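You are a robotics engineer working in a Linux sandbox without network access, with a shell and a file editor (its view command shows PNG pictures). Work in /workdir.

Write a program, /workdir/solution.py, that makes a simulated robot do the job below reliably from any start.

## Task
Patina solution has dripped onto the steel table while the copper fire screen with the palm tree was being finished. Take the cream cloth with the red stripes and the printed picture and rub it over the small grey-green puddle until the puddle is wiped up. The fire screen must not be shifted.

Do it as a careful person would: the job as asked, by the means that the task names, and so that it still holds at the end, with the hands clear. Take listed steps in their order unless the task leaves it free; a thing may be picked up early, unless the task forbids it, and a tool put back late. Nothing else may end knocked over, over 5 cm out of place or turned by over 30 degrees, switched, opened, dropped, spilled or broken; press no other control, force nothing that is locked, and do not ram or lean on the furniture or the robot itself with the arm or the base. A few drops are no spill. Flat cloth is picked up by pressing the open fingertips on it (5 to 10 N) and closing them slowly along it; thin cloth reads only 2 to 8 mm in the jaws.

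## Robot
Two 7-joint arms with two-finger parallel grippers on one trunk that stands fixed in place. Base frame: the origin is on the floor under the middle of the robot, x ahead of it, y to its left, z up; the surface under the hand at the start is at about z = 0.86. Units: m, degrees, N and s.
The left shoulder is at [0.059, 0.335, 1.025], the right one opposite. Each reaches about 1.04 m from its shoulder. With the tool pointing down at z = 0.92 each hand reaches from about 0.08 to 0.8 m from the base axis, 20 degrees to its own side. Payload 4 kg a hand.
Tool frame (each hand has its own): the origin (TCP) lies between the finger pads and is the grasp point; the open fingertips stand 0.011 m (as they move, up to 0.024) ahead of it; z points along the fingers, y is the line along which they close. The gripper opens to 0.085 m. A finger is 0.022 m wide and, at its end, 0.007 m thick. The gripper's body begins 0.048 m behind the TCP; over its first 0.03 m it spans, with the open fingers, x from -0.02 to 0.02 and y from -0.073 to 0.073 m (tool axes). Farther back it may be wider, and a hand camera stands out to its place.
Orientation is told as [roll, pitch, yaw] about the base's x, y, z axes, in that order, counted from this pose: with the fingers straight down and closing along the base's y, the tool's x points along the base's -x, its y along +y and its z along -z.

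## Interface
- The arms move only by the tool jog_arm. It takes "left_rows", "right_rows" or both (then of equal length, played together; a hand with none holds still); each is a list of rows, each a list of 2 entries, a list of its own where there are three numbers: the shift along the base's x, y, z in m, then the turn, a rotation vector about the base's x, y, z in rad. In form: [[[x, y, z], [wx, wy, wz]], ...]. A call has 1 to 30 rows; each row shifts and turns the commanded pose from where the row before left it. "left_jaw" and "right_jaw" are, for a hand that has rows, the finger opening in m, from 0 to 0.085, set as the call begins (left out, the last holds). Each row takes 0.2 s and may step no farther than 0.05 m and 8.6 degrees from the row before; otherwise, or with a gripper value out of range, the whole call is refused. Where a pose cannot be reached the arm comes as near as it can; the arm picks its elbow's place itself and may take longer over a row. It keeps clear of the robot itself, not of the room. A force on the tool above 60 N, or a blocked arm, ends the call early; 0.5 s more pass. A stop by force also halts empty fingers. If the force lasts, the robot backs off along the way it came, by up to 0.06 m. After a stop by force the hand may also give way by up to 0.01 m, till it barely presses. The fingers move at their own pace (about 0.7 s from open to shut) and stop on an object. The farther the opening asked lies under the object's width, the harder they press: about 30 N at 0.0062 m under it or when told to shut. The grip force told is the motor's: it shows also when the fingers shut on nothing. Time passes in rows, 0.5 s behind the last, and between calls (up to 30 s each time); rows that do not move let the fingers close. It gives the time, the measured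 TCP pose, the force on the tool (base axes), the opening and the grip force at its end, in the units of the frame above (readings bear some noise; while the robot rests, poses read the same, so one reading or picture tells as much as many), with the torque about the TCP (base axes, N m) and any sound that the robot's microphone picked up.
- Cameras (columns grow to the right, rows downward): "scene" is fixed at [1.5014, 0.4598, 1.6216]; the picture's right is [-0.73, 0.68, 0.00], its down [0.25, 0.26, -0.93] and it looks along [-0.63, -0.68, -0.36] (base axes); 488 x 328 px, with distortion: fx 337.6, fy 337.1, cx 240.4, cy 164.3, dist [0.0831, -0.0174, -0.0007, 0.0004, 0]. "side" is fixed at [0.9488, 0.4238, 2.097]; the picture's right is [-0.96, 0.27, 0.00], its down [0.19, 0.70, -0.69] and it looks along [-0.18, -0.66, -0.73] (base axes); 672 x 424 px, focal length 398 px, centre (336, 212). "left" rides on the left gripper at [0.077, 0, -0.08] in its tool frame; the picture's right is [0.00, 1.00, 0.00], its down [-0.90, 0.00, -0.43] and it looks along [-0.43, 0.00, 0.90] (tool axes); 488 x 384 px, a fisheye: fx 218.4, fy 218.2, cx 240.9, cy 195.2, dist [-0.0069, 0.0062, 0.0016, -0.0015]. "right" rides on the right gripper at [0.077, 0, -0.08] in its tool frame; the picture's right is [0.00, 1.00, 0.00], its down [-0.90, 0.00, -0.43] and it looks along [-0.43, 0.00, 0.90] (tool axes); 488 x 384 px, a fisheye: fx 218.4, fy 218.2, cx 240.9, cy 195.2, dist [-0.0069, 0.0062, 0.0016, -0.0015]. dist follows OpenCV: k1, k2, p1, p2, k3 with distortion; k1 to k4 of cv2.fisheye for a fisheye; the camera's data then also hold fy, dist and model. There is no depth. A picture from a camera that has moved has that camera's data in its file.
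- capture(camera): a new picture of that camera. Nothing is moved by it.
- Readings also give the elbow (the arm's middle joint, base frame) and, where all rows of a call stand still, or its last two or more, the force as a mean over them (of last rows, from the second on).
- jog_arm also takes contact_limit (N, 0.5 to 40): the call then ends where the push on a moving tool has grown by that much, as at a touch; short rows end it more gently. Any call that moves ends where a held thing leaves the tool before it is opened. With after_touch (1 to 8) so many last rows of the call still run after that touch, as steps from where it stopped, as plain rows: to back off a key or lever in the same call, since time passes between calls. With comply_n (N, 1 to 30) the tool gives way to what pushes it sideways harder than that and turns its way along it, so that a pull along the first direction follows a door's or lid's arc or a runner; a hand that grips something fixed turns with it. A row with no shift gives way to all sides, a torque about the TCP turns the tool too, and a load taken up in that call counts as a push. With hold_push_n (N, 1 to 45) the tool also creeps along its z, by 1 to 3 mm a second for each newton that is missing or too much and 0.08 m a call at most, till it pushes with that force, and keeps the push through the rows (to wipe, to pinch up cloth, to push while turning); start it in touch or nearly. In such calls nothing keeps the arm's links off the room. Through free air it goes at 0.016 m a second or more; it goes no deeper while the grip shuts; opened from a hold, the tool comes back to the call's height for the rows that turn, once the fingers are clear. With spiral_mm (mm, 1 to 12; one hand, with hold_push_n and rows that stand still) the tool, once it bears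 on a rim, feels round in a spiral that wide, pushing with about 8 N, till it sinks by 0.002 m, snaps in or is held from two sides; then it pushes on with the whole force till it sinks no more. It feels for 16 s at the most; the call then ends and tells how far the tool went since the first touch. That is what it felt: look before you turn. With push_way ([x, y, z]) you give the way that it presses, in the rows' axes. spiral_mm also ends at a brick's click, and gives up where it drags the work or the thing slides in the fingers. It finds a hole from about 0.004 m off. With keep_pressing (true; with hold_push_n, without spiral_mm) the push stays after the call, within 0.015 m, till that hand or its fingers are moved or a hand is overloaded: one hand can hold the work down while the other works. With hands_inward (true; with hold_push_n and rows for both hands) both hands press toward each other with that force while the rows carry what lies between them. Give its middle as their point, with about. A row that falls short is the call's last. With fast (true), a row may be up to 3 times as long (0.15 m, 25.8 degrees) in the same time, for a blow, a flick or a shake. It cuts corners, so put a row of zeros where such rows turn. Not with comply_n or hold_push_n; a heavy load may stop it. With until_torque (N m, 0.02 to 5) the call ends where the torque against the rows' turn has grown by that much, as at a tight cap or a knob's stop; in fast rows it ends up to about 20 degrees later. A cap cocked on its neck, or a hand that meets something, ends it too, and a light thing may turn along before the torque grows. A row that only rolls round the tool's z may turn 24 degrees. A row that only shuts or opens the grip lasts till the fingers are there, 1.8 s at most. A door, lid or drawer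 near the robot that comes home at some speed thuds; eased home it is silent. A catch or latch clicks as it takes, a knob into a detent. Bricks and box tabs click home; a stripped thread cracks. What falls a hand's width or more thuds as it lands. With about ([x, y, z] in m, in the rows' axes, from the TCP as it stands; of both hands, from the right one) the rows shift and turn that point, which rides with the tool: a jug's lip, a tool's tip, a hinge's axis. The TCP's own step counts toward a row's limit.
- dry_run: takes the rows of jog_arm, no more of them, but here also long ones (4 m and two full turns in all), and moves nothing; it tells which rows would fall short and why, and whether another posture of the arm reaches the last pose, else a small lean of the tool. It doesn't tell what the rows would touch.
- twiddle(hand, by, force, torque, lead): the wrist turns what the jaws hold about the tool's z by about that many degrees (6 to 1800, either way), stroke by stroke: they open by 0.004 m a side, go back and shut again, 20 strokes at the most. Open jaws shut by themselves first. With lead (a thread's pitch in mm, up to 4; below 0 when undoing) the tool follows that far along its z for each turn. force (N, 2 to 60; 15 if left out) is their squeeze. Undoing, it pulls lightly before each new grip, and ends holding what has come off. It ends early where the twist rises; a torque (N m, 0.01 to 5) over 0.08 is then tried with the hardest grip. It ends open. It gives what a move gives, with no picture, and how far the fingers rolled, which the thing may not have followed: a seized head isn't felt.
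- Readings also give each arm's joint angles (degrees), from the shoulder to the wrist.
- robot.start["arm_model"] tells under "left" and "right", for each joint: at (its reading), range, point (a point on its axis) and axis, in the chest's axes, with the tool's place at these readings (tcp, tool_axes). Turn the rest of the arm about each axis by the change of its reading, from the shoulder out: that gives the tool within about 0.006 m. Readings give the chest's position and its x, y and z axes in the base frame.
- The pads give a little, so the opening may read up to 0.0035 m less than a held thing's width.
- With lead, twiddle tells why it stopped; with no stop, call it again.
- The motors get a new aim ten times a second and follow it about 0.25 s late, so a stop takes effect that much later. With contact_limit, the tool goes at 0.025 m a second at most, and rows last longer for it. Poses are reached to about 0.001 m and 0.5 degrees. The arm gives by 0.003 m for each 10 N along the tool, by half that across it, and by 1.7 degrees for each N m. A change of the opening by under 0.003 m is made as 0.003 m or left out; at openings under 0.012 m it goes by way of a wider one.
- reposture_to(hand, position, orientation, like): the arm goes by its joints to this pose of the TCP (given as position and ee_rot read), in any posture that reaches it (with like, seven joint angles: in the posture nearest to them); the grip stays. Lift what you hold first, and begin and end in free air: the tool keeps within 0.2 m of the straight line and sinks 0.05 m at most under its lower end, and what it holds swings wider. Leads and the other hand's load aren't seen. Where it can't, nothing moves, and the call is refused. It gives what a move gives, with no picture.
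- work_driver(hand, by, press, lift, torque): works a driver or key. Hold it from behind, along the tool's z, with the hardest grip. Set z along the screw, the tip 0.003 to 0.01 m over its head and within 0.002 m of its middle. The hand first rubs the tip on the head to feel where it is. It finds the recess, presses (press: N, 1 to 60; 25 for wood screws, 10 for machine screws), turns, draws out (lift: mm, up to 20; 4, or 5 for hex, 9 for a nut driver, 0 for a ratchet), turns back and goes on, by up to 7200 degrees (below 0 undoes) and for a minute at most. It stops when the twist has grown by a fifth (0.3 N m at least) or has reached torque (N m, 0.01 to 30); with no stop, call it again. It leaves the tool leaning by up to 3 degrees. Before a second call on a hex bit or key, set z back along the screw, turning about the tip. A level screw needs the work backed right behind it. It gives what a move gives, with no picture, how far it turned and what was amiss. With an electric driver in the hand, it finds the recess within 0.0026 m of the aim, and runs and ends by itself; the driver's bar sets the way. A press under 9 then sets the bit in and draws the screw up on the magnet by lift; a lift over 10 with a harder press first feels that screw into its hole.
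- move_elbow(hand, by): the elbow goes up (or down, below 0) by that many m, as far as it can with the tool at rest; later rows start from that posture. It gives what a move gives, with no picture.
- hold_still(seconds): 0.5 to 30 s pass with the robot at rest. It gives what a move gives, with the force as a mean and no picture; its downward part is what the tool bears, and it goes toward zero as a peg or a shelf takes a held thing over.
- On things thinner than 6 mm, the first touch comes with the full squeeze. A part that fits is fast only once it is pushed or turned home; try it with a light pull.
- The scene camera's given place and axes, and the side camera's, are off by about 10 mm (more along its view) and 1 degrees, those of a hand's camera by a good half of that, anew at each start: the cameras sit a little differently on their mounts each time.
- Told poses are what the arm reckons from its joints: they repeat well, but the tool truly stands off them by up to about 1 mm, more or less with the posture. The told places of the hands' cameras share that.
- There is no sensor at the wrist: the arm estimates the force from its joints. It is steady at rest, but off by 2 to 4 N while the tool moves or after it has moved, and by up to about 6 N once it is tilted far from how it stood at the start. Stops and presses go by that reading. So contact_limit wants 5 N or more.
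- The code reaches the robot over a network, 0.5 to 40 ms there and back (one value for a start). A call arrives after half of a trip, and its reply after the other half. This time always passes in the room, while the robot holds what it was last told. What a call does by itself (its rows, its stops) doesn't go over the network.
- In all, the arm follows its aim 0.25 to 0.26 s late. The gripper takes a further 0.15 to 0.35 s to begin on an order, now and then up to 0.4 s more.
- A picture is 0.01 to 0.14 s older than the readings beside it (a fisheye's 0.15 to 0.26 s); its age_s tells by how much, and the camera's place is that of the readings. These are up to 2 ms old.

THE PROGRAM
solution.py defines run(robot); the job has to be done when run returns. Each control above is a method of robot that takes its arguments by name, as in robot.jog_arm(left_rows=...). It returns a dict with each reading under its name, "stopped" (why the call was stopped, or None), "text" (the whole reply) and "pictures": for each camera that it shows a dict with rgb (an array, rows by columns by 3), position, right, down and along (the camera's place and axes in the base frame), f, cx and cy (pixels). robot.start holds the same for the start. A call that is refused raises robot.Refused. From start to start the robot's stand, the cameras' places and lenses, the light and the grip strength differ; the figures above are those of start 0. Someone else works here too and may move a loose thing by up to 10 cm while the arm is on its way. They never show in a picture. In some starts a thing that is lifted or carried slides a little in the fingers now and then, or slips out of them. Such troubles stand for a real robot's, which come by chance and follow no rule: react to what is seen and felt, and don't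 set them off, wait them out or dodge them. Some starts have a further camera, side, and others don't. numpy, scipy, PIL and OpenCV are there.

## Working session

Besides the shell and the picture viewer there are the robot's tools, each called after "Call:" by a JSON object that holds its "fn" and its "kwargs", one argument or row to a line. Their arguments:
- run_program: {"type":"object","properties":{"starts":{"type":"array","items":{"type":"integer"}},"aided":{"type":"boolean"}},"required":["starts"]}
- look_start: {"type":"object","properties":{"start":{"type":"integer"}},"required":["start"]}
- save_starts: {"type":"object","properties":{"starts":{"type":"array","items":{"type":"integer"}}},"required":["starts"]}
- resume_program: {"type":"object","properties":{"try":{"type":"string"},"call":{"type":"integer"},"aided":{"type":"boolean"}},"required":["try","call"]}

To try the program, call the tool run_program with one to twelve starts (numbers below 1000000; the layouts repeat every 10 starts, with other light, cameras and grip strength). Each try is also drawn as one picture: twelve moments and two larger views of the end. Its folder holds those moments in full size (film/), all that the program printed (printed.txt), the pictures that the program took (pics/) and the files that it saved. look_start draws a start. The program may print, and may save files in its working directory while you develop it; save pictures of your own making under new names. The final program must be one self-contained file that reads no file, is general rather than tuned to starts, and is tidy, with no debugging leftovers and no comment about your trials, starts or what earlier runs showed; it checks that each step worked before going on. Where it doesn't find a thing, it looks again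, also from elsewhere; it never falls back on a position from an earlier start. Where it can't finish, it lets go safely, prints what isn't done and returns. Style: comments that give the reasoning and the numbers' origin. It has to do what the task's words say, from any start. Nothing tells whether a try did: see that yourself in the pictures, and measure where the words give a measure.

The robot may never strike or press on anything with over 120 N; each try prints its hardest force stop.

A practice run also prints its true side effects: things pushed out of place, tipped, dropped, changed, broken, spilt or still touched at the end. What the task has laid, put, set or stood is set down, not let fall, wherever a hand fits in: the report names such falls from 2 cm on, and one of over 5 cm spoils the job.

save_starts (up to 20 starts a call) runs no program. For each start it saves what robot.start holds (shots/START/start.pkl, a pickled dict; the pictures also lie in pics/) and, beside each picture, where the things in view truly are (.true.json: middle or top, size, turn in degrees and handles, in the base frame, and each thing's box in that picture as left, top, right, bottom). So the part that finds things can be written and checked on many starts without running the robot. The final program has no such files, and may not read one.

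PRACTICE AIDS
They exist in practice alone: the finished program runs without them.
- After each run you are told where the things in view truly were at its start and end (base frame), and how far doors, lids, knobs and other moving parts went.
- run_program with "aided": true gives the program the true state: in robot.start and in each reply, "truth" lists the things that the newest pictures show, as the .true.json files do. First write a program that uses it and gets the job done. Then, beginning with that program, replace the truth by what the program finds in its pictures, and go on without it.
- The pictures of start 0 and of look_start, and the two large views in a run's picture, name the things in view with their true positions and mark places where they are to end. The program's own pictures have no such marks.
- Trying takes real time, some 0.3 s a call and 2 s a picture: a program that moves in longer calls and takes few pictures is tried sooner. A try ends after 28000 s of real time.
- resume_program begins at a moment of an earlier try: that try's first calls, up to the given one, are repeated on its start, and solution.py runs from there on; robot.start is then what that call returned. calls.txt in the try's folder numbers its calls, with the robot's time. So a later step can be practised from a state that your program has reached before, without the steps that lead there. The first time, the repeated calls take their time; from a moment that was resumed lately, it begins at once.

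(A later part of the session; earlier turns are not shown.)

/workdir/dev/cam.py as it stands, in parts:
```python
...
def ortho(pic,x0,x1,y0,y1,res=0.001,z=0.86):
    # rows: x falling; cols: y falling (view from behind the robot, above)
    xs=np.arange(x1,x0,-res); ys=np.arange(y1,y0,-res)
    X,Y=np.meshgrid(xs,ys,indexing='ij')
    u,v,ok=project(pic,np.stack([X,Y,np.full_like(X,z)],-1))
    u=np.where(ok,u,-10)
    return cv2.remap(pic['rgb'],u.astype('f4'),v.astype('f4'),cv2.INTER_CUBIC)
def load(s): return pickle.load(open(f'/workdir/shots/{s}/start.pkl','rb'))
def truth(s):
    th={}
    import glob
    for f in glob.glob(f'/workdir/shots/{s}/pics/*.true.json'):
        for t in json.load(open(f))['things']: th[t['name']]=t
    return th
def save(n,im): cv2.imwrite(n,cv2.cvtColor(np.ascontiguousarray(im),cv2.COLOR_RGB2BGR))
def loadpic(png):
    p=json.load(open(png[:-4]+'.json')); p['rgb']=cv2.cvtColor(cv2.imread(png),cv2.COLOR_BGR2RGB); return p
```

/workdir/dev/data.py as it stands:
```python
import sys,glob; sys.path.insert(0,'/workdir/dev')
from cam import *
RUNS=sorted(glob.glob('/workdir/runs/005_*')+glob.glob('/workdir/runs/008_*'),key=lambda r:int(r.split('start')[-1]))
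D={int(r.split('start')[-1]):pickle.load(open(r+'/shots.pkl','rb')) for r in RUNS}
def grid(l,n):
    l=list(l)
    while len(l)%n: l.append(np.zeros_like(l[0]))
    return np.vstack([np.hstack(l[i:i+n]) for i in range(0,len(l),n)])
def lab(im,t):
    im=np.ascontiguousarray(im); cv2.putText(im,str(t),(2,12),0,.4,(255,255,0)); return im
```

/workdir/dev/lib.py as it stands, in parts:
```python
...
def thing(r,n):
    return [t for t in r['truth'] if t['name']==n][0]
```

View /workdir/pics/t.png

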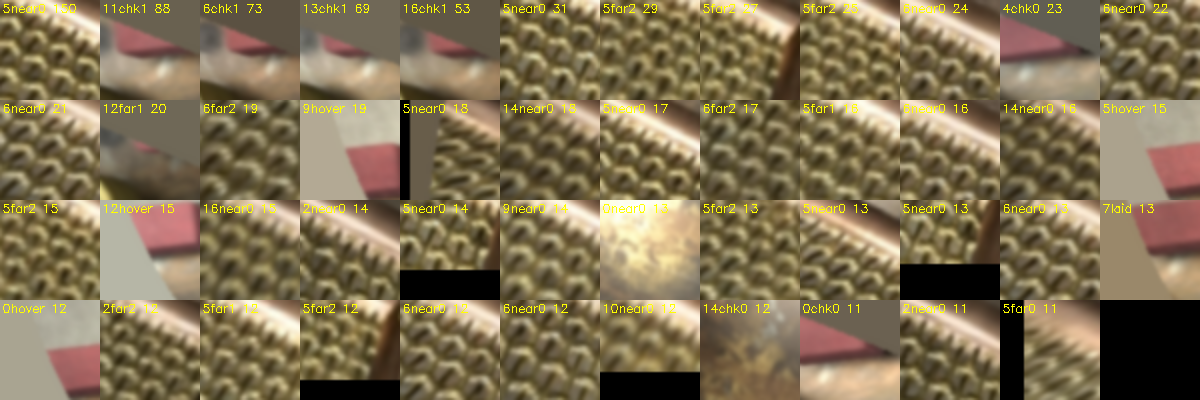

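```bash
cd /workdir; cat > solution.py <<'E'
"""Wipe a small grey-green puddle off a table with a red-striped cream cloth.

The left hand does the job, since the fire screen stands on the robot's right.
Its camera finds the cloth and the puddle. It pinches the cloth up, rubs it
over the puddle in lanes, looks whether anything is left, and lays it back.
All positions are in the base frame, in m; all angles are in degrees.
"""
import cv2
import numpy as np
from scipy import ndimage
from scipy.spatial.transform import Rotation

# ------------------------------------------------------------ given figures
TABLE_Z = 0.86                       # the table top; touches are made by force
SHOULDER = np.array([0.059, 0.335, 1.025])
TOOL_LENGTH = 0.31                   # wrist joint to TCP, from the arm model
WRIST_REACH = 0.70                   # 0.735 stretched; a bent elbow feels force better
TOOL_DOWN = np.diag([-1.0, 1.0, -1.0])  # the tool's axes at roll = pitch = yaw = 0
JAW_OPEN = 0.085
JAW_EMPTY = 0.0012                   # shut jaws read 0, with cloth in them 2 to 8 mm
PRESS_N = 7.5                        # the middle of the 5 to 10 N asked for cloth
TOUCH_N = 6.0                        # clear of the force reading's error of 2 to 4 N
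STILL = [[0.0, 0.0, 0.0], [0.0, 0.0, 0.0]]

# ------------------------------------------------------------ chosen figures
CARRY_Z = TABLE_Z + 0.14             # a cloth pinched in its middle hangs 0.11 m
NEAR_Z = TABLE_Z + 0.05              # shut fingertips are 0.024 m under the TCP
SURVEY_Z = TABLE_Z + 0.22            # the fisheye then takes in about 0.9 m across
WIPE_TILT = 30.0                     # keeps hand and camera behind the fingertips
LANE = 0.02                          # a finger's width, so that the lanes overlap
ROUNDS = 6                           # room for a few slips and second rubs

# Pictures are redrawn as maps of the table top, as far as the hands reach.
CELL = 0.002                         # about one pixel of the hand camera
GRID = np.stack(np.meshgrid(np.arange(0.20, 1.10, CELL), np.arange(-0.55, 0.65, CELL),
                            indexing="ij"), axis=-1)
CM2 = 1e-4 / CELL ** 2               # cells in a square centimetre


class Trouble(Exception):
    """The job can't go on."""


class Slipped(Exception):
    """The cloth has left the fingers."""


# ---------------------------------------------------------------------- maps
def disc(radius):
    size = 2 * int(round(radius / CELL)) + 1
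    return cv2.getStructuringElement(cv2.MORPH_ELLIPSE, (size, size))


def grown(mask, by):
    return cv2.distanceTransform((~mask).astype(np.uint8), cv2.DIST_L2, 5) * CELL <= by


def opened(mask, radius):
    return cv2.morphologyEx(mask.astype(np.uint8), cv2.MORPH_OPEN, disc(radius)) > 0


def middle(mask):
    return GRID[mask].mean(axis=0)


def top_view(picture):
    """The picture as a map of the table top: colours, and the cells it shows."""
    rays = np.dstack([GRID, np.full(GRID.shape[:2], TABLE_Z)]) - picture["position"]
    x, y, z = (rays @ np.asarray(picture[axis]) for axis in ("right", "down", "along"))
    k = picture.get("dist", np.zeros(5))
    if picture.get("model") == "fisheye":
        radius = np.maximum(np.hypot(x, y), 1e-9)
        angle = np.arctan2(radius, z)
        scale = angle * np.polyval([k[3], k[2], k[1], k[0], 1], angle ** 2) / radius
        # The image circle ends near 1.1 rad; the hand's own fingers begin
        # 0.12 rad under the camera's axis.
        seen = (angle < 1.0) & (y < 0.06 * z)
    else:
        z = np.maximum(z, 1e-3)
        square = (x * x + y * y) / z ** 2
        scale = (1 + k[0] * square + k[1] * square ** 2) / z
        seen = square < 1.5          # farther out the lens formula folds back
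    u = picture["f"] * x * scale + picture["cx"]
    v = picture.get("fy", picture["f"]) * y * scale + picture["cy"]
    rows, columns = picture["rgb"].shape[:2]
    seen &= (u > 1) & (u < columns - 2) & (v > 1) & (v < rows - 2)
    u, v = (np.where(seen, w, 0).astype(np.float32) for w in (u, v))
    rgb = cv2.remap(np.ascontiguousarray(picture["rgb"]), u, v, cv2.INTER_LINEAR)
    # The blur takes out the grain; 10 is added so that ratios of dark cells stay calm.
    return cv2.GaussianBlur(rgb.astype(np.float32), (0, 0), 0.8) + 10, seen & ~grown(~seen, 0.004)


# ----------------------------------------------------------------- the cloth
def stripes_and_pale(view):
    """Masks of thin red lines on a pale ground, and of the ground as pale as theirs."""
    rgb, seen = view
    if not seen.any():
        return seen, seen
    red, green, blue = np.moveaxis(rgb, -1, 0)
    # R B / G^2 is high for true red and low for rust, brass and the yellow print.
    redness = np.log(red * blue / green ** 2)
    # Only lines under 24 mm wide stand out here: not the red rubber block.
    line = cv2.morphologyEx(redness, cv2.MORPH_TOPHAT, disc(0.012))
    ground = cv2.morphologyEx(rgb, cv2.MORPH_CLOSE, disc(0.008))
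    light = ground[..., 1]
    white = np.percentile(green[seen], 99.5)
    # The stripes stand out by 0.13 to 0.24 and are a third darker than their ground,
    # which is neutral and, even in a fold's shade, half as bright as the brightest thing.
    stripes = ((line > 0.10) & (redness > -0.02) & (red > 1.13 * green) & (light > 1.12 * green)
               & (light > 0.45 * white) & (ground[..., 0] < 1.25 * light) & ~grown(~seen, 0.008))
    labels, _ = ndimage.label(stripes, np.ones((3, 3)))
    stripes &= (np.bincount(labels.ravel()) >= 0.4 * CM2)[labels]
    level = np.median(light[stripes]) if stripes.any() else white
    return stripes, light > 0.65 * level


def find_cloth(views):
    """The mask of the cloth, flat or crumpled, or None.

    Glare on the steel is as pale as the cloth, but has no stripes and moves
    from view to view: the cloth is what is pale in all views, near the stripes.
    """
    found = [stripes_and_pale(view) for view in views]
    stripes = np.any([lines for lines, _ in found], axis=0)
    pale = np.all([mask | ~seen for (_, mask), (_, seen) in zip(found, views)], axis=0)
    pale &= np.any([seen for _, seen in views], axis=0)
    # The two stripes lie 0.12 m apart, so pieces within 0.15 m belong together.
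    groups, _ = ndimage.label(grown(stripes, 0.075))
    votes = np.bincount(groups[stripes], minlength=1)
    if votes.max() < 0.8 * CM2:
        return None
    stripes &= groups == votes.argmax()
    between = np.zeros(stripes.shape, np.uint8)
    cv2.fillConvexPoly(between, cv2.convexHull(cv2.findNonZero(stripes.astype(np.uint8))), 1)
    # A flat cloth ends 0.02 m beyond its stripes; a heap may show only one of them.
    border = 0.02 if between.sum() > 100 * CM2 else 0.06
    mask = opened(pale & grown(between > 0, border), 0.004) | stripes
    pieces, _ = ndimage.label(mask)
    mask = ndimage.binary_fill_holes(np.isin(pieces, pieces[stripes]))
    return mask if mask.sum() > 12 * CM2 else None


# ---------------------------------------------------------------- the puddle
def greenness(views):
    """The map of log(G / R); NaN where fewer than two views show the table.

    The ratio doesn't depend on the exposure, and a colour cast only shifts it.
    The puddle lies about 0.11 above the rusty steel. The median over views
    from different places drops glare, glints and things that stand up.
    """
    layers = np.ma.stack([
        np.ma.array(cv2.GaussianBlur(np.log(rgb[..., 1] / rgb[..., 0]), (0, 0), 1.0),
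                    mask=~seen | (rgb[..., 0] > 245))      # blown-out cells have no colour
        for rgb, seen in views])
    return np.where(layers.count(axis=0) >= 2, np.ma.median(layers, axis=0).filled(0), np.nan)


def local_mean(values, radius):
    """The mean over a disc round each cell; NaN where under half of it is known."""
    kernel = disc(radius).astype(np.float32)
    known = np.isfinite(values)
    total = cv2.filter2D(np.where(known, values, 0).astype(np.float32), -1, kernel)
    count = cv2.filter2D(known.astype(np.float32), -1, kernel)
    return np.where(count > 0.5 * kernel.sum(), total / np.maximum(count, 1), np.nan)


def island_scores(green):
    """For each cell, by how much a patch there is greener than the steel all round it.

    The floor and the cloth are about as green as the puddle, but are no islands.
    """
    inner, outer = local_mean(green, 0.018), local_mean(green, 0.012)
    best = np.full(green.shape, -1.0)
    for radius in (0.05, 0.07):      # for puddles up to about 0.12 m across
        turns = np.radians(np.arange(0, 360, 30))
        ring = np.sort([ndimage.shift(outer, radius / CELL * np.array([np.cos(a), np.sin(a)]),
                                      order=0, cval=np.nan) for a in turns], axis=0)
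        # NaN sorts last: two of the twelve sides may be hidden or grey themselves.
        best = np.fmax(best, inner - ring[-3])
    # A patch that is vivid green, like a tin's label (0.4 above), is no grey-green puddle.
    vivid = local_mean(green, 0.006) - np.nanmedian(green) > 0.25
    best[grown(vivid, 0.06)] = -1.0
    return best


def find_puddle(views, within=None):
    """The puddle's mask, or None; it is sought only in the mask `within`, if given."""
    green = greenness(views)
    if np.isnan(green).all():
        return None
    scores = island_scores(green)
    if within is not None:
        scores[~within] = -1.0
    peak = np.unravel_index(scores.argmax(), scores.shape)
    if scores[peak] < 0.055:         # half the puddle's contrast
        return None
    distance = np.linalg.norm(GRID - GRID[peak], axis=-1)
    steel = np.nanmedian(green[(distance > 0.06) & (distance < 0.08)])
    liquid = np.nanmedian(green[distance < 0.015])
    # The outline runs half way between the two; the opening cuts off grey scratches.
    pieces, _ = ndimage.label(opened((green > (steel + liquid) / 2) & (distance < 0.07), 0.008))
    votes = np.bincount(pieces[distance < 0.015], minlength=2)[1:]
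    if not votes.any():
        return None
    return ndimage.binary_fill_holes(pieces == votes.argmax() + 1)
E
cat > dev/tc.py <<'E'
import sys,time; sys.path.insert(0,'dev'); sys.path.insert(0,'.')
from data import *
from solution import *
import collections
res=collections.defaultdict(list)
def test(tag,s,ps,tr):
    V=[top_view(p) for p in ps]; m=find_cloth(V)
    e=np.nan if m is None else np.linalg.norm(middle(m)-tr[:2])
    res[tag].append((e,0 if m is None else m.sum()/CM2))
    im=(V[0][0]-10).clip(0,255).astype('u1')
    if m is not None: cv2.drawContours(im,cv2.findContours(m.astype('u1'),0,1)[0],-1,(0,255,0))
    i,j=int((tr[0]-.2)/CELL),int((tr[1]+.55)/CELL)
    return e,lab(im[i-70:i+70,j-70:j+70][::-1,::-1],f'{s} {tag} {e:.3f}')
ims=[]
for s,S in D.items():
    for k in ['cloth','hover','laid','laid2','laid+laid2']:
        e,im=test(k,s,[S[x] for x in k.split('+')],np.array(S[k.split('+')[0]]['truth'][0]['centre']))
        if k in('laid+laid2','laid2'): ims.append(im)
for s in range(20):
    d=load(s); c=np.array(truth(s)['cotton rag']['centre'])
    for k,p in d['pictures'].items(): test(k,s,[p],c)
for k,v in res.items():
    v=np.array(v); print(k,'miss',np.isnan(v[:,0]).sum(),'err',np.sort(v[:,0][~np.isnan(v[:,0])])[-4:].round(3),'area',v[:,1].min().round(),v[:,1].max().round())
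save('pics/t.png',grid(ims,8))
E
cat > dev/tp.py <<'E'
import sys,time; sys.path.insert(0,'dev'); sys.path.insert(0,'.')
from data import *
from solution import *
for ks in (['far0','far1','far2'],['chk0','chk1','near2'],['after0','after1','after2','check0','check1']):
  out=[]
  for s,S in D.items():
    V=[top_view(S[k]) for k in ks]; t=time.time(); m=find_puddle(V); t=time.time()-t
    sc=island_scores(greenness(V)); c=S['c'][:2]+[0.237,0]; near=np.linalg.norm(GRID-c,axis=-1)<0.05
    o=np.where(near,-1,sc); 
    out.append((sc[near].max(),o.max(),*(GRID[np.unravel_index(o.argmax(),o.shape)]-c),*((middle(m)-c) if m is not None else (np.nan,np.nan)),m.sum()/CM2 if m is not None else np.nan,t))
  np.set_printoptions(precision=3,suppress=True,linewidth=150); print(ks); out=np.array(out); print(np.nanpercentile(out,[0,50,100],axis=0)); print('found',np.isfinite(out[:,4]).sum())
E
python3 dev/tc.py; python3 dev/tp.py 2>&1 | grep -v -i warn
```

```text
cloth miss 0 err [0.02  0.021 0.022 0.027] area 234.0 279.0
hover miss 0 err [0.017 0.018 0.021 0.024] area 236.0 286.0
laid miss 0 err [0.025 0.025 0.033 0.039] area 52.0 126.0
laid2 miss 1 err [0.017 0.017 0.019 0.047] area 0.0 160.0
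laid+laid2 miss 0 err [0.016 0.018 0.019 0.02 ] area 41.0 126.0
scene miss 18 err [0.026 0.051] area 0.0 313.0
right miss 1 err [0.1   0.109 0.116 0.117] area 0.0 280.0
left miss 5 err [0.053 0.061 0.125 0.161] area 0.0 275.0
side miss 8 err [0.025 0.026 0.031 0.037] area 0.0 308.0
['far0', 'far1', 'far2']
[[ 0.107  0.046  0.028 -0.408 -0.007 -0.009 47.12   0.195]
 [ 0.114  0.051  0.048 -0.383  0.001 -0.002 51.66   0.27 ]
 [ 0.119  0.097  0.062 -0.028  0.015 -0.    57.08   0.295]]
found 16
['chk0', 'chk1', 'near2']
[[ 0.106  0.024 -0.132 -0.272 -0.009 -0.008 45.84   0.195]
 [ 0.115  0.034 -0.05  -0.081 -0.001 -0.003 52.24   0.213]
 [ 0.121  0.079  0.04  -0.03   0.014  0.001 56.56   0.282]]
found 16
['after0', 'after1', 'after2', 'check0', 'check1']
[[ 0.016  0.045  0.086 -0.304  0.096 -0.307  9.64   0.188]
 [ 0.018  0.056  0.126 -0.273  0.132 -0.28  19.64   0.219]
 [ 0.028  0.069  0.148 -0.247  0.142 -0.264 44.84   0.305]]
found 10
```

View /workdir/pics/t.png

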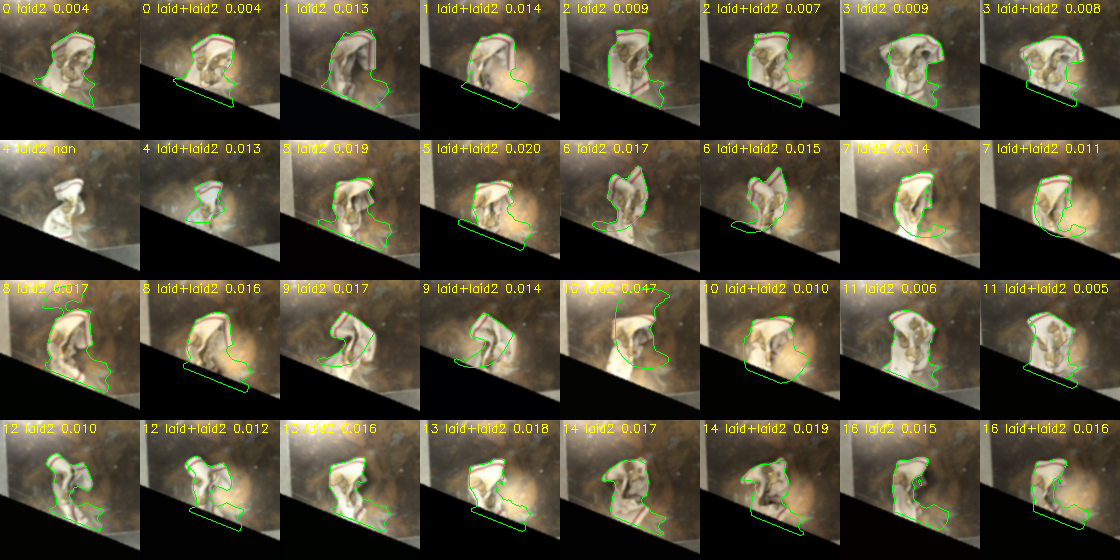

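```bash
cd /workdir; python3 - <<'E'
s=open('solution.py').read()
s=s.replace("""    stripes = ((line > 0.10) & (redness > -0.02) & (red > 1.13 * green) & (light > 1.12 * green)
               & (light > 0.45 * white) & (ground[..., 0] < 1.25 * light) & ~grown(~seen, 0.008))
""","""    tint = ground[..., 0] / light
    stripes = ((line > 0.10) & (redness > -0.05) & (red > 1.08 * tint * green)
               & (light > 1.12 * green) & (light > 0.45 * white) & (tint < 1.25)
               & ~grown(~seen, 0.008))
""")
s=s.replace("""    if scores[peak] < 0.055:         # half the puddle's contrast""","""    if scores[peak] < 0.075:         # two thirds of the puddle's contrast""")
s+='''

def liquid_left(puddle, before, after):
    """The area in cm^2 that is still grey-green, from like maps before and after the rub.

    What can't be seen counts as wet. Liquid pushed out of the outline shows as
    a rise in greenness there.
    """
    zone = grown(puddle, 0.015)
    ring = grown(puddle, 0.035) & ~zone
    steel = np.nanmedian(before[ring])
    contrast = np.nanmedian(before[puddle]) - steel
    after = after - np.nanmedian((after - before)[ring])   # the white balance may shift
    limit = np.where(grown(puddle, 0.004), steel, before) + 0.5 * contrast
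    wet = (zone & (after > limit)) | (puddle & np.isnan(after))
    # The steel has grey scratches of its own, under 6 mm wide.
    return opened(wet, 0.004).sum() / CM2


# ------------------------------------------------------------------- the arm
def directions(point):
    """Level unit vectors at a point: away from the shoulder, and to the left of that."""
    ahead = np.asarray(point[:2]) - SHOULDER[:2]
    ahead /= np.linalg.norm(ahead)
    return ahead, np.array([-ahead[1], ahead[0]])


def tool_axes(point, tilt):
    """The tool leaning its fingertips away from the shoulder, with the camera on top.

    Turned the other way round, the camera would hit the table as the tool leans.
    """
    ahead, _ = directions(point)
    heading = np.degrees(np.arctan2(ahead[1], ahead[0]))
    return Rotation.from_euler("ZYZ", [heading, -tilt, 180], degrees=True).as_matrix() @ TOOL_DOWN


def tilt_to_reach(position, least=0.0):
    """The smallest tilt, from `least` on, at which the arm reaches this position."""
    for tilt in np.arange(least, 51.0):  # beyond 50 the gripper's body nears the table
        wrist = position - TOOL_LENGTH * tool_axes(position, tilt)[:, 2]
        if np.linalg.norm(wrist - SHOULDER) <= WRIST_REACH:
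            return tilt
    raise Trouble(f"{np.round(position, 2)} is out of the arm's reach")


def rows_for(shift, step, turn=np.zeros(3)):
    """Equal rows for this shift and turn, none longer than `step` or 7 degrees."""
    count = int(max(1, np.ceil(np.linalg.norm(shift) / step),
                    np.ceil(np.degrees(np.linalg.norm(turn)) / 7)))
    return [[(np.asarray(shift) / count).tolist(), (turn / count).tolist()]] * count


class Hand:
    """The left hand, its latest readings, and whether it should have the cloth."""

    def __init__(self, robot):
        self.robot = robot
        self.state = robot.start
        self.holding = False

    @property
    def position(self):
        return np.array(self.state["left_position"])

    @property
    def axes(self):
        told = Rotation.from_euler("xyz", self.state["left_ee_rot"], degrees=True)
        return told.as_matrix() @ TOOL_DOWN

    @property
    def empty(self):
        return self.state["left_width"] < JAW_EMPTY

    def jog(self, rows, **options):
        """Play rows; raises where the cloth is lost or the arm meets something unasked."""
        for first in range(0, len(rows), 30):
            self.state = self.robot.jog_arm(left_rows=rows[first:first + 30], **options)
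            stopped = self.state["stopped"]
            if stopped and self.holding:
                self.state = self.robot.hold_still(seconds=1.0)  # emptied jaws shut meanwhile
            if self.holding and self.empty:
                self.holding = False
                raise Slipped
            if stopped and "contact_limit" in options:
                return
            if stopped:
                raise Trouble(f"the arm was stopped: {stopped}")

    def go(self, point, z, tilt=0.0, **options):
        """Move straight through free air, leaning the tool more than `tilt` if need be."""
        target = np.array([point[0], point[1], z])
        axes = tool_axes(target, tilt_to_reach(target, tilt))
        turn = Rotation.from_matrix(axes @ self.axes.T).as_rotvec()
        step = 0.025 if self.holding else 0.035      # slow enough for the cloth not to swing
        # The arm is 0.25 s late and a picture as old again: two still rows let it settle.
        self.jog(rows_for(target - self.position, step, turn) + [STILL] * 2, **options)
        if np.linalg.norm(target - self.position) > 0.02:
            raise Trouble(f"the arm didn't get to {np.round(target, 2)}")

    def rise(self):
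        """Go straight up to the height for carrying, if lower."""
        if self.position[2] < CARRY_Z - 0.02:
            tilt = np.degrees(np.arccos(min(1.0, -self.axes[2, 2])))
            self.go(self.position, CARRY_Z, tilt)

    def touch(self):
        """Go down till the fingertips, or the cloth under them, meet the table."""
        self.jog(rows_for([0, 0, TABLE_Z - self.position[2]], 0.005), contact_limit=TOUCH_N)

    def press(self, rows, **options):
        self.jog(rows, hold_push_n=PRESS_N, push_way=[0, 0, -1], **options)

    def bear_down(self):
        """Touch the table and build up the push; a false touch is made good by creeping."""
        self.touch()
        for _ in range(4):
            self.press([STILL] * 3)
            if self.state["left_wrist_force"][2] > 0.6 * PRESS_N and self.position[2] < NEAR_Z:
                return
        raise Trouble("the fingertips found no table to press on")

    def look(self, camera="left"):
        return top_view(self.robot.capture(camera=camera)["pictures"][camera])

    def views(self, point, across, offsets, z, tilt):
        """Maps seen from several places in a row; glare lies elsewhere in each."""
        maps = []
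        for offset in offsets:
            self.go(point + offset * across, z, tilt)
            maps.append(self.look())
        return maps


def park_right_hand(robot):
    """Draw the right hand back before its shoulder, out of the left hand's way."""
    start = np.array(robot.start["right_position"])
    target = np.array([0.35, -SHOULDER[1], max(start[2], SURVEY_Z)])
    if robot.jog_arm(right_rows=rows_for(target - start, 0.035))["stopped"]:
        raise Trouble("the right hand couldn't be drawn back")


# --------------------------------------------------------------------- steps
def survey_places():
    """Places for a wide look, with tilts; all near the robot, high above the table."""
    return [(np.array([x, y]), tilt) for x, y, tilt in (
        (0.42, 0.08, 15), (0.55, 0.08, 30), (0.42, -0.08, 15), (0.42, 0.28, 15), (0.30, 0.08, 5))]


def cloth_guesses(hand):
    """Rough places of the cloth, from one wide look after another."""
    for point, tilt in survey_places():
        hand.go(point, SURVEY_Z, tilt, left_jaw=JAW_OPEN)
        mask = find_cloth([hand.look()])
        if mask is not None:
            yield middle(mask)
    for camera in hand.robot.start["pictures"]:
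        mask = find_cloth([hand.look(camera)])
        if mask is not None:
            yield middle(mask)


def look_at_cloth(hand, guess):
    """The cloth's mask from two close views, or None; looks anew if it lies off their middle."""
    mask = None
    for _ in range(3):
        ahead, across = directions(guess)
        # From here the map shows 0.12 m to all sides of the guess, clear of the fingers.
        mask = find_cloth(hand.views(guess - 0.10 * ahead, across, (0.05, -0.05), TABLE_Z + 0.17, 10))
        if mask is None or np.linalg.norm(middle(mask) - guess) < 0.04:
            break
        guess = middle(mask)
    return mask


def locate_cloth(hand, last_seen):
    """The cloth's mask: sought where it was last, then all over the table."""
    hand.rise()
    for guess in chain([last_seen], cloth_guesses(hand)):
        mask = look_at_cloth(hand, guess)
        if mask is not None:
            return mask
    raise Trouble("the cloth can't be seen")


def look_at_puddle(hand, centre):
    """Three maps of the puddle's place, from so far back that a held cloth doesn't hide it."""
    outward = centre / np.linalg.norm(centre)
    across = np.array([-outward[1], outward[0]])
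    return hand.views(centre - 0.20 * outward, across, (0.05, 0.0, -0.05), CARRY_Z, 25)


def locate_puddle(hand, cloth):
    """The puddle's mask, the point that the close views aim at, and their greenness.

    It is sought from above the cloth, where there is room for the hand, then from
    the other places. A find counts only if it shows again in the close views.
    """
    for point, tilt in [(cloth, 30)] + survey_places():
        rough = find_puddle(hand.views(point, directions(point)[1], (0.07, 0.0, -0.07),
                                       SURVEY_Z, tilt))
        if rough is not None:
            aim = middle(rough)
            views = look_at_puddle(hand, aim)
            puddle = find_puddle(views, within=grown(rough, 0.02))
            if puddle is not None:
                return puddle, aim, greenness(views)
    raise Trouble("the puddle can't be seen")


def pick_up(hand, cloth):
    """Pinch the cloth in its middle and lift it; False if it has moved or wasn't caught."""
    place = middle(cloth)
    hand.go(place, CARRY_Z, left_jaw=JAW_OPEN)
    hand.go(place, NEAR_Z)
    # Someone may have moved it meanwhile: a last look, from just above it.
    view = hand.look()
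    now = find_cloth([view])
    if now is not None and (cloth & view[1]).any():
        if np.linalg.norm(middle(now) - middle(cloth & view[1])) > 0.035:
            return False
    hand.bear_down()
    # The fingertips reach 0.013 m farther as they close. Closing in steps lets
    # the hand give way, so that they gather the cloth with an even push.
    for opening in (0.067, 0.05, 0.032, 0.015):
        hand.press([STILL] * 3, left_jaw=opening)
    hand.jog([STILL] * 4, left_jaw=0.0)
    hand.holding = not hand.empty
    hand.rise()
    return hand.holding


def lanes_over(puddle):
    """The corners of a zigzag over the puddle, out and back, within its outline."""
    centre = middle(puddle)
    ahead, across = directions(centre)
    depth, side = ((GRID[puddle] - centre) @ axis for axis in (ahead, across))
    half = LANE / 2
    count = max(2, int(np.ceil(np.ptp(depth) / LANE)))
    out = np.linspace(depth.min() + half, depth.max() - half, count)
    back = np.append((out[1:] + out[:-1])[::-1] / 2, depth.min())   # between the first lanes
    corners = []
    for number, lane in enumerate(np.concatenate([out, back])):
        near = np.abs(depth - lane) <= LANE
        ends = [side[near].min(), side[near].max()]
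        corners += [centre + lane * ahead + end * across for end in ends[::1 if number % 2 else -1]]
    return corners


def rub(hand, puddle):
    """Set the cloth down on the puddle, rub all of it under a steady push, and lift off."""
    corners = lanes_over(puddle)
    tilt = max(tilt_to_reach(np.append(corner, NEAR_Z), WIPE_TILT) for corner in corners)
    start = (corners[0] + corners[1]) / 2
    hand.go(start, CARRY_Z, tilt)
    hand.go(start, NEAR_Z, tilt)
    hand.bear_down()
    path = [hand.position[:2]] + corners
    # 0.012 m a row is 0.06 m/s, at which the push is kept.
    hand.press([row for a, b in zip(path, path[1:]) for row in rows_for(np.append(b - a, 0), 0.012)])
    hand.rise()


def lay_down(hand, place):
    """Lower the cloth till the fingertips rest on the table, let go, and lift the hand."""
    hand.rise()
    hand.go(place, CARRY_Z)
    hand.go(place, NEAR_Z)
    hand.touch()
    hand.holding = False
    hand.jog([STILL] * 4, left_jaw=JAW_OPEN)
    hand.rise()


class Job:
    """The steps in their order, and what has been done so far."""

    def __init__(self, robot):
        self.robot = robot
        self.hand = Hand(robot)
        self.home = None             # where the cloth was taken from
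        self.wiped = False
        self.put_back = False

    def work(self):
        hand = self.hand
        park_right_hand(self.robot)
        last_seen = next(cloth_guesses(hand), None)
        if last_seen is None:
            raise Trouble("the cloth can't be seen")
        puddle, aim, before = locate_puddle(hand, last_seen)

        def clean():
            left = liquid_left(puddle, before, greenness(look_at_puddle(hand, aim)))
            print(f"{left:.1f} of the puddle's {puddle.sum() / CM2:.0f} cm^2 are left")
            return left < 0.5        # less than a drop

        rubs = 0
        for _ in range(ROUNDS):
            cloth = locate_cloth(hand, last_seen)
            last_seen = middle(cloth)
            # A heap's middle is seen up to 0.04 m off.
            if (self.wiped or rubs == RUBS) and np.linalg.norm(last_seen - self.home) < 0.06:
                self.put_back = True
                break
            try:
                if self.home is None or not hand.has_held:
                    self.home = last_seen
                if not pick_up(hand, cloth):
                    continue
                while not self.wiped and rubs < RUBS:
                    rub(hand, puddle)
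                    rubs += 1
                    self.wiped = clean()
                lay_down(hand, self.home)
            except Slipped:
                print("The cloth slipped out of the fingers.")
            last_seen = hand.position[:2]
        # The cloth may have hidden the place: now the view is free.
        self.wiped = self.wiped or clean()

    def leave(self):
        """Set the cloth down if it is still held, and take the hand away."""
        try:
            if self.hand.holding:
                lay_down(self.hand, self.home)
        except (Trouble, Slipped, self.robot.Refused):
            pass
        self.hand.rise()
        self.hand.go(survey_places()[0][0], SURVEY_Z, left_jaw=JAW_OPEN)


def run(robot):
    job = Job(robot)
    for step in (job.work, job.leave):
        try:
            step()
        except (Trouble, Slipped, robot.Refused) as trouble:
            print(f"Stopped: {trouble}")
    print("The puddle is wiped up." if job.wiped else "Not done: the puddle isn't wiped up.")
    if not job.put_back:
        print("Not done: the cloth wasn't seen back in its place.")
'''
s=s.replace("import cv2\n","from itertools import chain\n\nimport cv2\n",1)
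s=s.replace("ROUNDS = 6                           # room for a few slips and second rubs","RUBS = 3                             # one rub should do; more than three won't help\nROUNDS = 8                           # pick-ups: room for a few misses and slips")
s=s.replace("        self.holding = False\n\n    @property\n    def position","        self.holding = False\n        self.has_held = False\n\n    @property\n    def position")
s=s.replace("    hand.holding = not hand.empty\n","    hand.holding = not hand.empty\n    hand.has_held |= hand.holding\n")
s=s.replace("if self.home is None or not hand.has_held:","if not hand.has_held:")
open('solution.py','w').write(s)
E
python3 dev/tc.py; cp solution.py dev/v1.py
```

```text
cloth miss 0 err [0.02  0.021 0.022 0.027] area 234.0 279.0
hover miss 0 err [0.017 0.018 0.022 0.024] area 236.0 286.0
laid miss 0 err [0.025 0.026 0.034 0.039] area 52.0 126.0
laid2 miss 0 err [0.017 0.017 0.02  0.046] area 44.0 130.0
laid+laid2 miss 0 err [0.017 0.018 0.019 0.021] area 45.0 125.0
scene miss 18 err [0.026 0.05 ] area 0.0 313.0
right miss 1 err [0.1   0.109 0.115 0.117] area 0.0 279.0
left miss 4 err [0.061 0.076 0.122 0.161] area 0.0 251.0
side miss 7 err [0.025 0.026 0.031 0.034] area 0.0 308.0
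```

Call:
{"fn": "run_program", "kwargs": {
  "starts": [20,21,22,23]
}}

```text
start 20: the program ran to its end; ended at 94 s after 56 calls; force stops 0; side effects: none; picture: runs/009_start20/film.png
truly, at the start (base frame, m): cotton rag middle [0.593, 0.012, 0.861], its own corners [[0.508, 0.108, 0.861], [0.522, -0.089, 0.862], [0.671, -0.081, 0.861], [0.657, 0.116, 0.861]], 100% lying open; copper fire screen middle [0.861, -0.419, 1.233], turned -118.0 degrees; abrasive rubber block middle [0.553, -0.232, 0.871], turned -83.0 degrees; wax tin lid middle [0.64, -0.32, 0.888], turned -90.0 degrees; paste wax tin middle [0.64, -0.32, 0.875], turned -90.0 degrees; brass wire brush middle [0.555, -0.439, 0.873], turned -90.0 degrees
truly, at the end (base frame, m): cotton rag middle [0.591, 0.022, 0.872], its own corners [[0.496, 0.052, 0.861], [0.59, -0.004, 0.861], [0.628, 0.014, 0.861], [0.609, 0.019, 0.862]], 30% lying open; copper fire screen middle [0.861, -0.419, 1.233], turned -118.0 degrees; abrasive rubber block middle [0.553, -0.232, 0.871], turned -83.0 degrees; brass wire brush middle [0.555, -0.439, 0.873], turned -90.0 degrees; wax tin lid middle [0.64, -0.32, 0.888], turned -90.0 degrees; paste wax tin middle [0.64, -0.32, 0.875], turned -90.0 degrees
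0.0 of the puddle's 49 cm^2 are left
The puddle is wiped up.

start 21: the program ran to its end; ended at 89 s after 56 calls; force stops 0; side effects: none; picture: runs/009_start21/film.png
truly, at the start (base frame, m): cotton rag middle [0.543, 0.013, 0.861], its own corners [[0.458, 0.108, 0.861], [0.472, -0.089, 0.862], [0.621, -0.081, 0.861], [0.607, 0.116, 0.861]], 100% lying open; copper fire screen middle [0.811, -0.419, 1.233], turned -118.0 degrees; abrasive rubber block middle [0.503, -0.232, 0.871], turned -83.0 degrees; wax tin lid middle [0.59, -0.32, 0.888], turned -90.0 degrees; paste wax tin middle [0.59, -0.32, 0.875], turned -90.0 degrees; brass wire brush middle [0.505, -0.439, 0.873], turned -90.0 degrees
truly, at the end (base frame, m): cotton rag middle [0.537, 0.005, 0.872], its own corners [[0.441, 0.025, 0.861], [0.549, -0.009, 0.861], [0.591, 0.011, 0.861], [0.546, 0.021, 0.861]], 35% lying open; copper fire screen middle [0.811, -0.419, 1.233], turned -118.0 degrees; abrasive rubber block middle [0.503, -0.232, 0.871], turned -83.0 degrees; brass wire brush middle [0.505, -0.439, 0.873], turned -90.0 degrees; wax tin lid middle [0.59, -0.32, 0.888], turned -90.0 degrees; paste wax tin middle [0.59, -0.32, 0.875], turned -90.0 degrees
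0.0 of the puddle's 49 cm^2 are left
The puddle is wiped up.

start 22: the program ran to its end; ended at 101 s after 57 calls; force stops 0; side effects: none; picture: runs/009_start22/film.png
truly, at the start (base frame, m): cotton rag middle [0.493, 0.012, 0.861], its own corners [[0.408, 0.108, 0.861], [0.422, -0.089, 0.862], [0.571, -0.081, 0.861], [0.557, 0.116, 0.861]], 100% lying open; copper fire screen middle [0.761, -0.419, 1.233], turned -118.0 degrees; abrasive rubber block middle [0.453, -0.232, 0.871], turned -83.0 degrees; wax tin lid middle [0.54, -0.32, 0.888], turned -90.0 degrees; paste wax tin middle [0.54, -0.32, 0.875], turned -90.0 degrees; brass wire brush middle [0.455, -0.439, 0.873], turned -90.0 degrees
truly, at the end (base frame, m): cotton rag middle [0.492, 0.024, 0.871], its own corners [[0.414, 0.099, 0.861], [0.493, 0.001, 0.863], [0.525, -0.01, 0.861], [0.504, 0.037, 0.866]], 28% lying open; copper fire screen middle [0.761, -0.419, 1.233], turned -118.0 degrees; abrasive rubber block middle [0.453, -0.232, 0.871], turned -83.0 degrees; brass wire brush middle [0.455, -0.439, 0.873], turned -90.0 degrees; wax tin lid middle [0.54, -0.32, 0.888], turned -90.0 degrees; paste wax tin middle [0.54, -0.32, 0.875], turned -90.0 degrees
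0.0 of the puddle's 54 cm^2 are left
The puddle is wiped up.

start 23: the program ran to its end; ended at 93 s after 56 calls; force stops 0; side effects: none; picture: runs/009_start23/film.png
truly, at the start (base frame, m): cotton rag middle [0.543, -0.038, 0.861], its own corners [[0.458, 0.058, 0.861], [0.472, -0.139, 0.862], [0.621, -0.131, 0.861], [0.607, 0.066, 0.861]], 100% lying open; copper fire screen middle [0.811, -0.469, 1.233], turned -118.0 degrees; abrasive rubber block middle [0.503, -0.282, 0.871], turned -83.0 degrees; wax tin lid middle [0.59, -0.37, 0.888], turned -90.0 degrees; paste wax tin middle [0.59, -0.37, 0.875], turned -90.0 degrees; brass wire brush middle [0.505, -0.489, 0.873], turned -90.0 degrees
truly, at the end (base frame, m): cotton rag middle [0.537, -0.034, 0.871], its own corners [[0.437, -0.004, 0.864], [0.561, -0.035, 0.861], [0.579, -0.065, 0.861], [0.549, -0.025, 0.862]], 31% lying open; copper fire screen middle [0.811, -0.469, 1.233], turned -118.0 degrees; abrasive rubber block middle [0.503, -0.282, 0.871], turned -83.0 degrees; wax tin lid middle [0.59, -0.37, 0.888], turned -90.0 degrees; brass wire brush middle [0.505, -0.489, 0.873], turned -90.0 degrees; paste wax tin middle [0.59, -0.37, 0.875], turned -90.0 degrees
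0.0 of the puddle's 47 cm^2 are left
The puddle is wiped up.
```

```bash
cd /workdir; cat > dev/audit.py <<'E'
# For each try: the last hand-camera view that shows the puddle's place before the pinch, and the last three after, as top views
import sys,glob,re; sys.path.insert(0,'dev')
from cam import *
OFF={0:(0,0),1:(-.05,0),2:(-.1,0),3:(-.05,-.05)}
def lab(im,t):
    im=np.ascontiguousarray(im); cv2.putText(im,str(t),(2,11),0,.38,(255,255,0)); return im
tiles=[]
for run in sys.argv[1:]:
    s=int(run.split('start')[-1]); o=OFF[(s%10)%4]; c=np.array([0.83+o[0],0.01+o[1]])
    ps=[loadpic(f) for f in sorted(glob.glob(run+'/pics/*_left.png'))[1:]]
    good=[p for p in ps if 0.12<c[0]-p['position'][0]<0.21 and abs(p['position'][2]-1.105)<0.01 and p['along'][2]<-0.99]
    n=130;h=.075
    T=lambda p:ortho(p,c[0]-h,c[0]+h-1e-6,c[1]-h,c[1]+h-1e-6,2*h/n)[:n,:n]
    b=np.median([T(p) for p in good[:3]],0).astype('u1'); a=np.median([T(p) for p in good[-3:]],0).astype('u1')
    last=ps[-1]; e=ortho(last,c[0]-.40,c[0]-.08-1e-6,c[1]-.16,c[1]+.16-1e-6,.32/n)[:n,:n]
    tiles.append(np.hstack([lab(b,f'{s} before'),lab(a,f'after ({len(good)})'),lab(e,'cloth at end'),np.zeros((n,6,3),'u1')]))
while len(tiles)%3: tiles.append(np.zeros_like(tiles[0]))
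save('pics/audit.png',np.vstack([np.hstack(tiles[i:i+3]) for i in range(0,len(tiles),3)]))
E
python3 dev/audit.py runs/009_*
```

```text
(no output)
```

View /workdir/pics/audit.png

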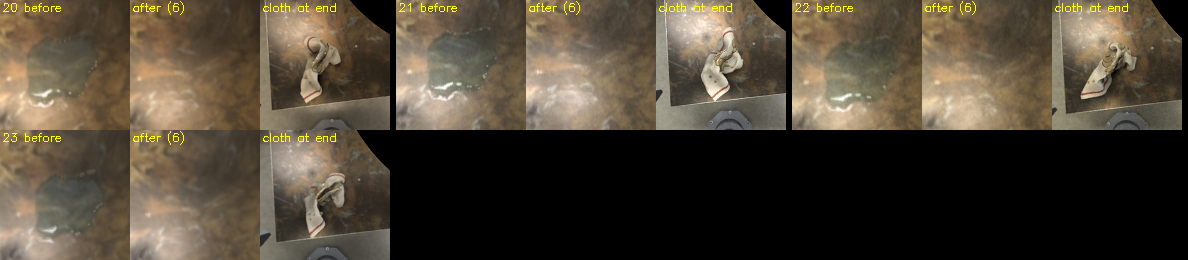

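View /workdir/runs/009_start22/film.png

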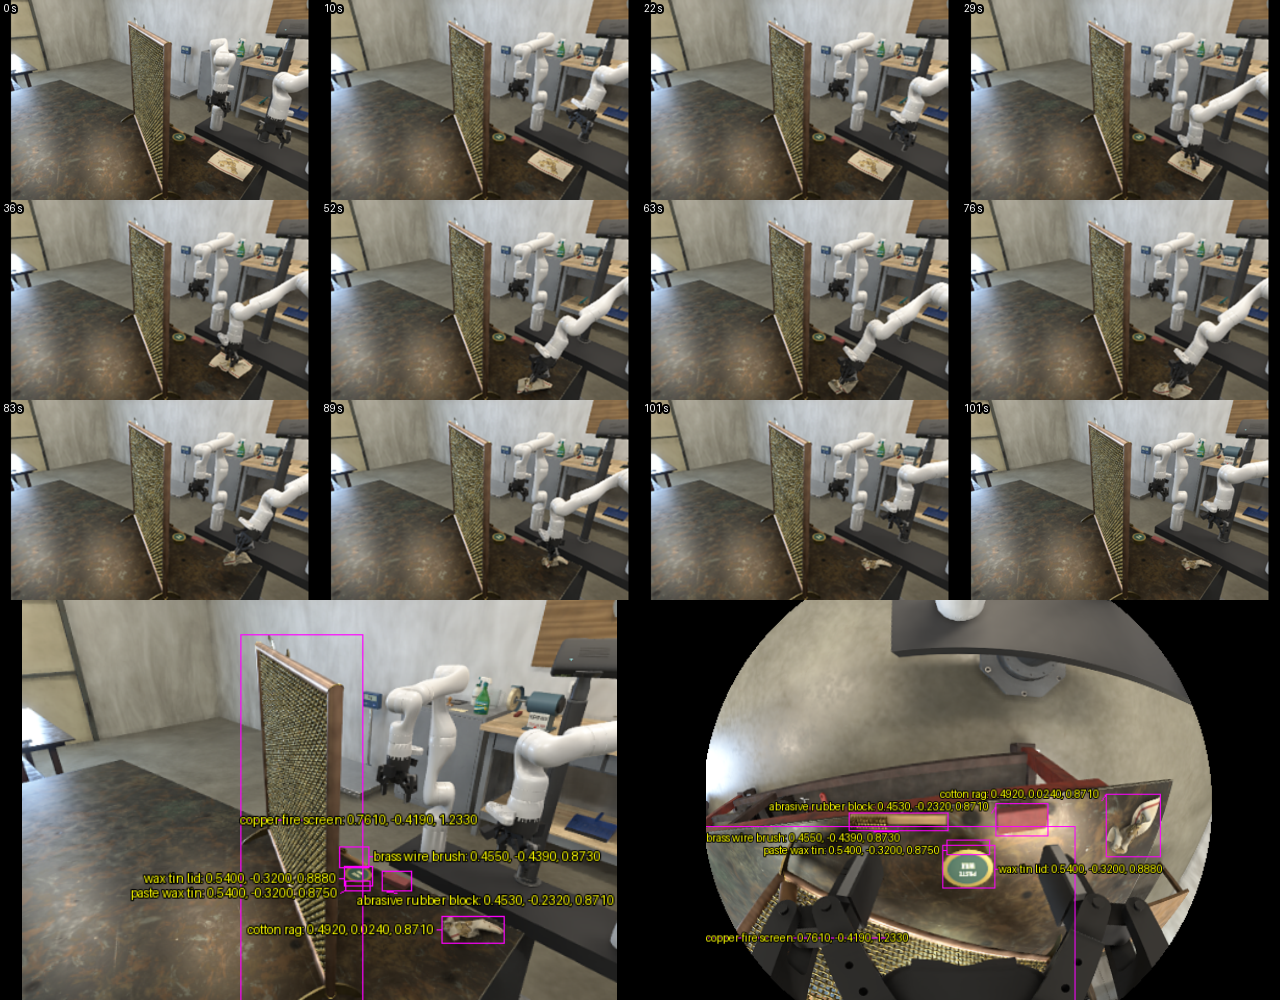

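```bash
cd /workdir; cat > dev/mkfault.py <<'E'
import sys,pickle
plan=eval(sys.argv[1])
key={tuple(pickle.load(open(f'shots/{s}/start.pkl','rb'))['left_position']):f for s,f in plan.items()}
src=open(sys.argv[2] if len(sys.argv)>2 else 'dev/v1.py').read()
src+=f'''

PLAN={key!r}
'''+'''
_run=run
def run(robot):
    import sys
    fault=PLAN[tuple(robot.start['left_position'])]; print('FAULT',fault)
    G=globals(); done=[]
    def drop(hand):
        done.append(1)
        robot.jog_arm(left_rows=[STILL]*3,left_jaw=0.04)
        if hand.position[2]<NEAR_Z: robot.jog_arm(left_rows=[[[0,0,0.02],[0,0,0]]]*3)
        hand.jog([STILL]*4,left_jaw=0.0)
        print('still held?!')
    jog=Hand.jog
    def jog2(self,rows,**o):
        stack=[]; f=sys._getframe()
        while f: stack.append(f.f_code.co_name); f=f.f_back
        if self.holding and not done:
            if fault=='lift' and 'rub' in stack: drop(self)
            if fault=='mid' and 'rub' in stack: jog(self,rows[:len(rows)//2],**o); drop(self)
            if fault=='over' and 'rub' in stack: jog(self,rows,**o); drop(self)
            if fault=='rubbing' and 'rub' in stack and len(rows)>30: jog(self,rows[:10],**o); drop(self)
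            if fault=='after' and 'rub' in stack and 'rise' in stack: jog(self,rows,**o); drop(self)
            if fault=='check' and 'look_at_puddle' in stack: jog(self,rows,**o); drop(self)
        return jog(self,rows,**o)
    Hand.jog=jog2
    pick=pick_up
    def pick2(hand,cloth):
        if isinstance(fault,tuple) and not done:
            done.append(1); cloth=ndimage.shift(cloth,np.array(fault)/CELL,order=0)
        r=pick(hand,cloth); print('pick',np.round(middle(cloth),3),round(cloth.sum()/CM2),r,hand.state['left_width'],hand.state['left_ee_rot'][1],end='; '); return r
    G['pick_up']=pick2
    lanes=lanes_over
    def lanes2(p):
        c=lanes(p)
        if fault=='partial' and not done:
            done.append(1); d=c[0]-middle(p); d/=np.linalg.norm(d); return [c[0]+d*.02,c[0]+d*.03,c[0]+d*.02]
        return c
    G['lanes_over']=lanes2
    if fault=='far':
        lay=lay_down; G['lay_down']=lambda h,p: (lay(h,p+[0.08,-0.12]),(_ for _ in ()).throw(Trouble('test')))
    _run(robot)
'''
open('solution.py','w').write(src)
E
python3 dev/mkfault.py "{0:'over',4:'rubbing',8:'after',1:'mid',2:'check',3:'partial',5:(0.0,0.09),6:'far'}"
```

```text
(no output)
```

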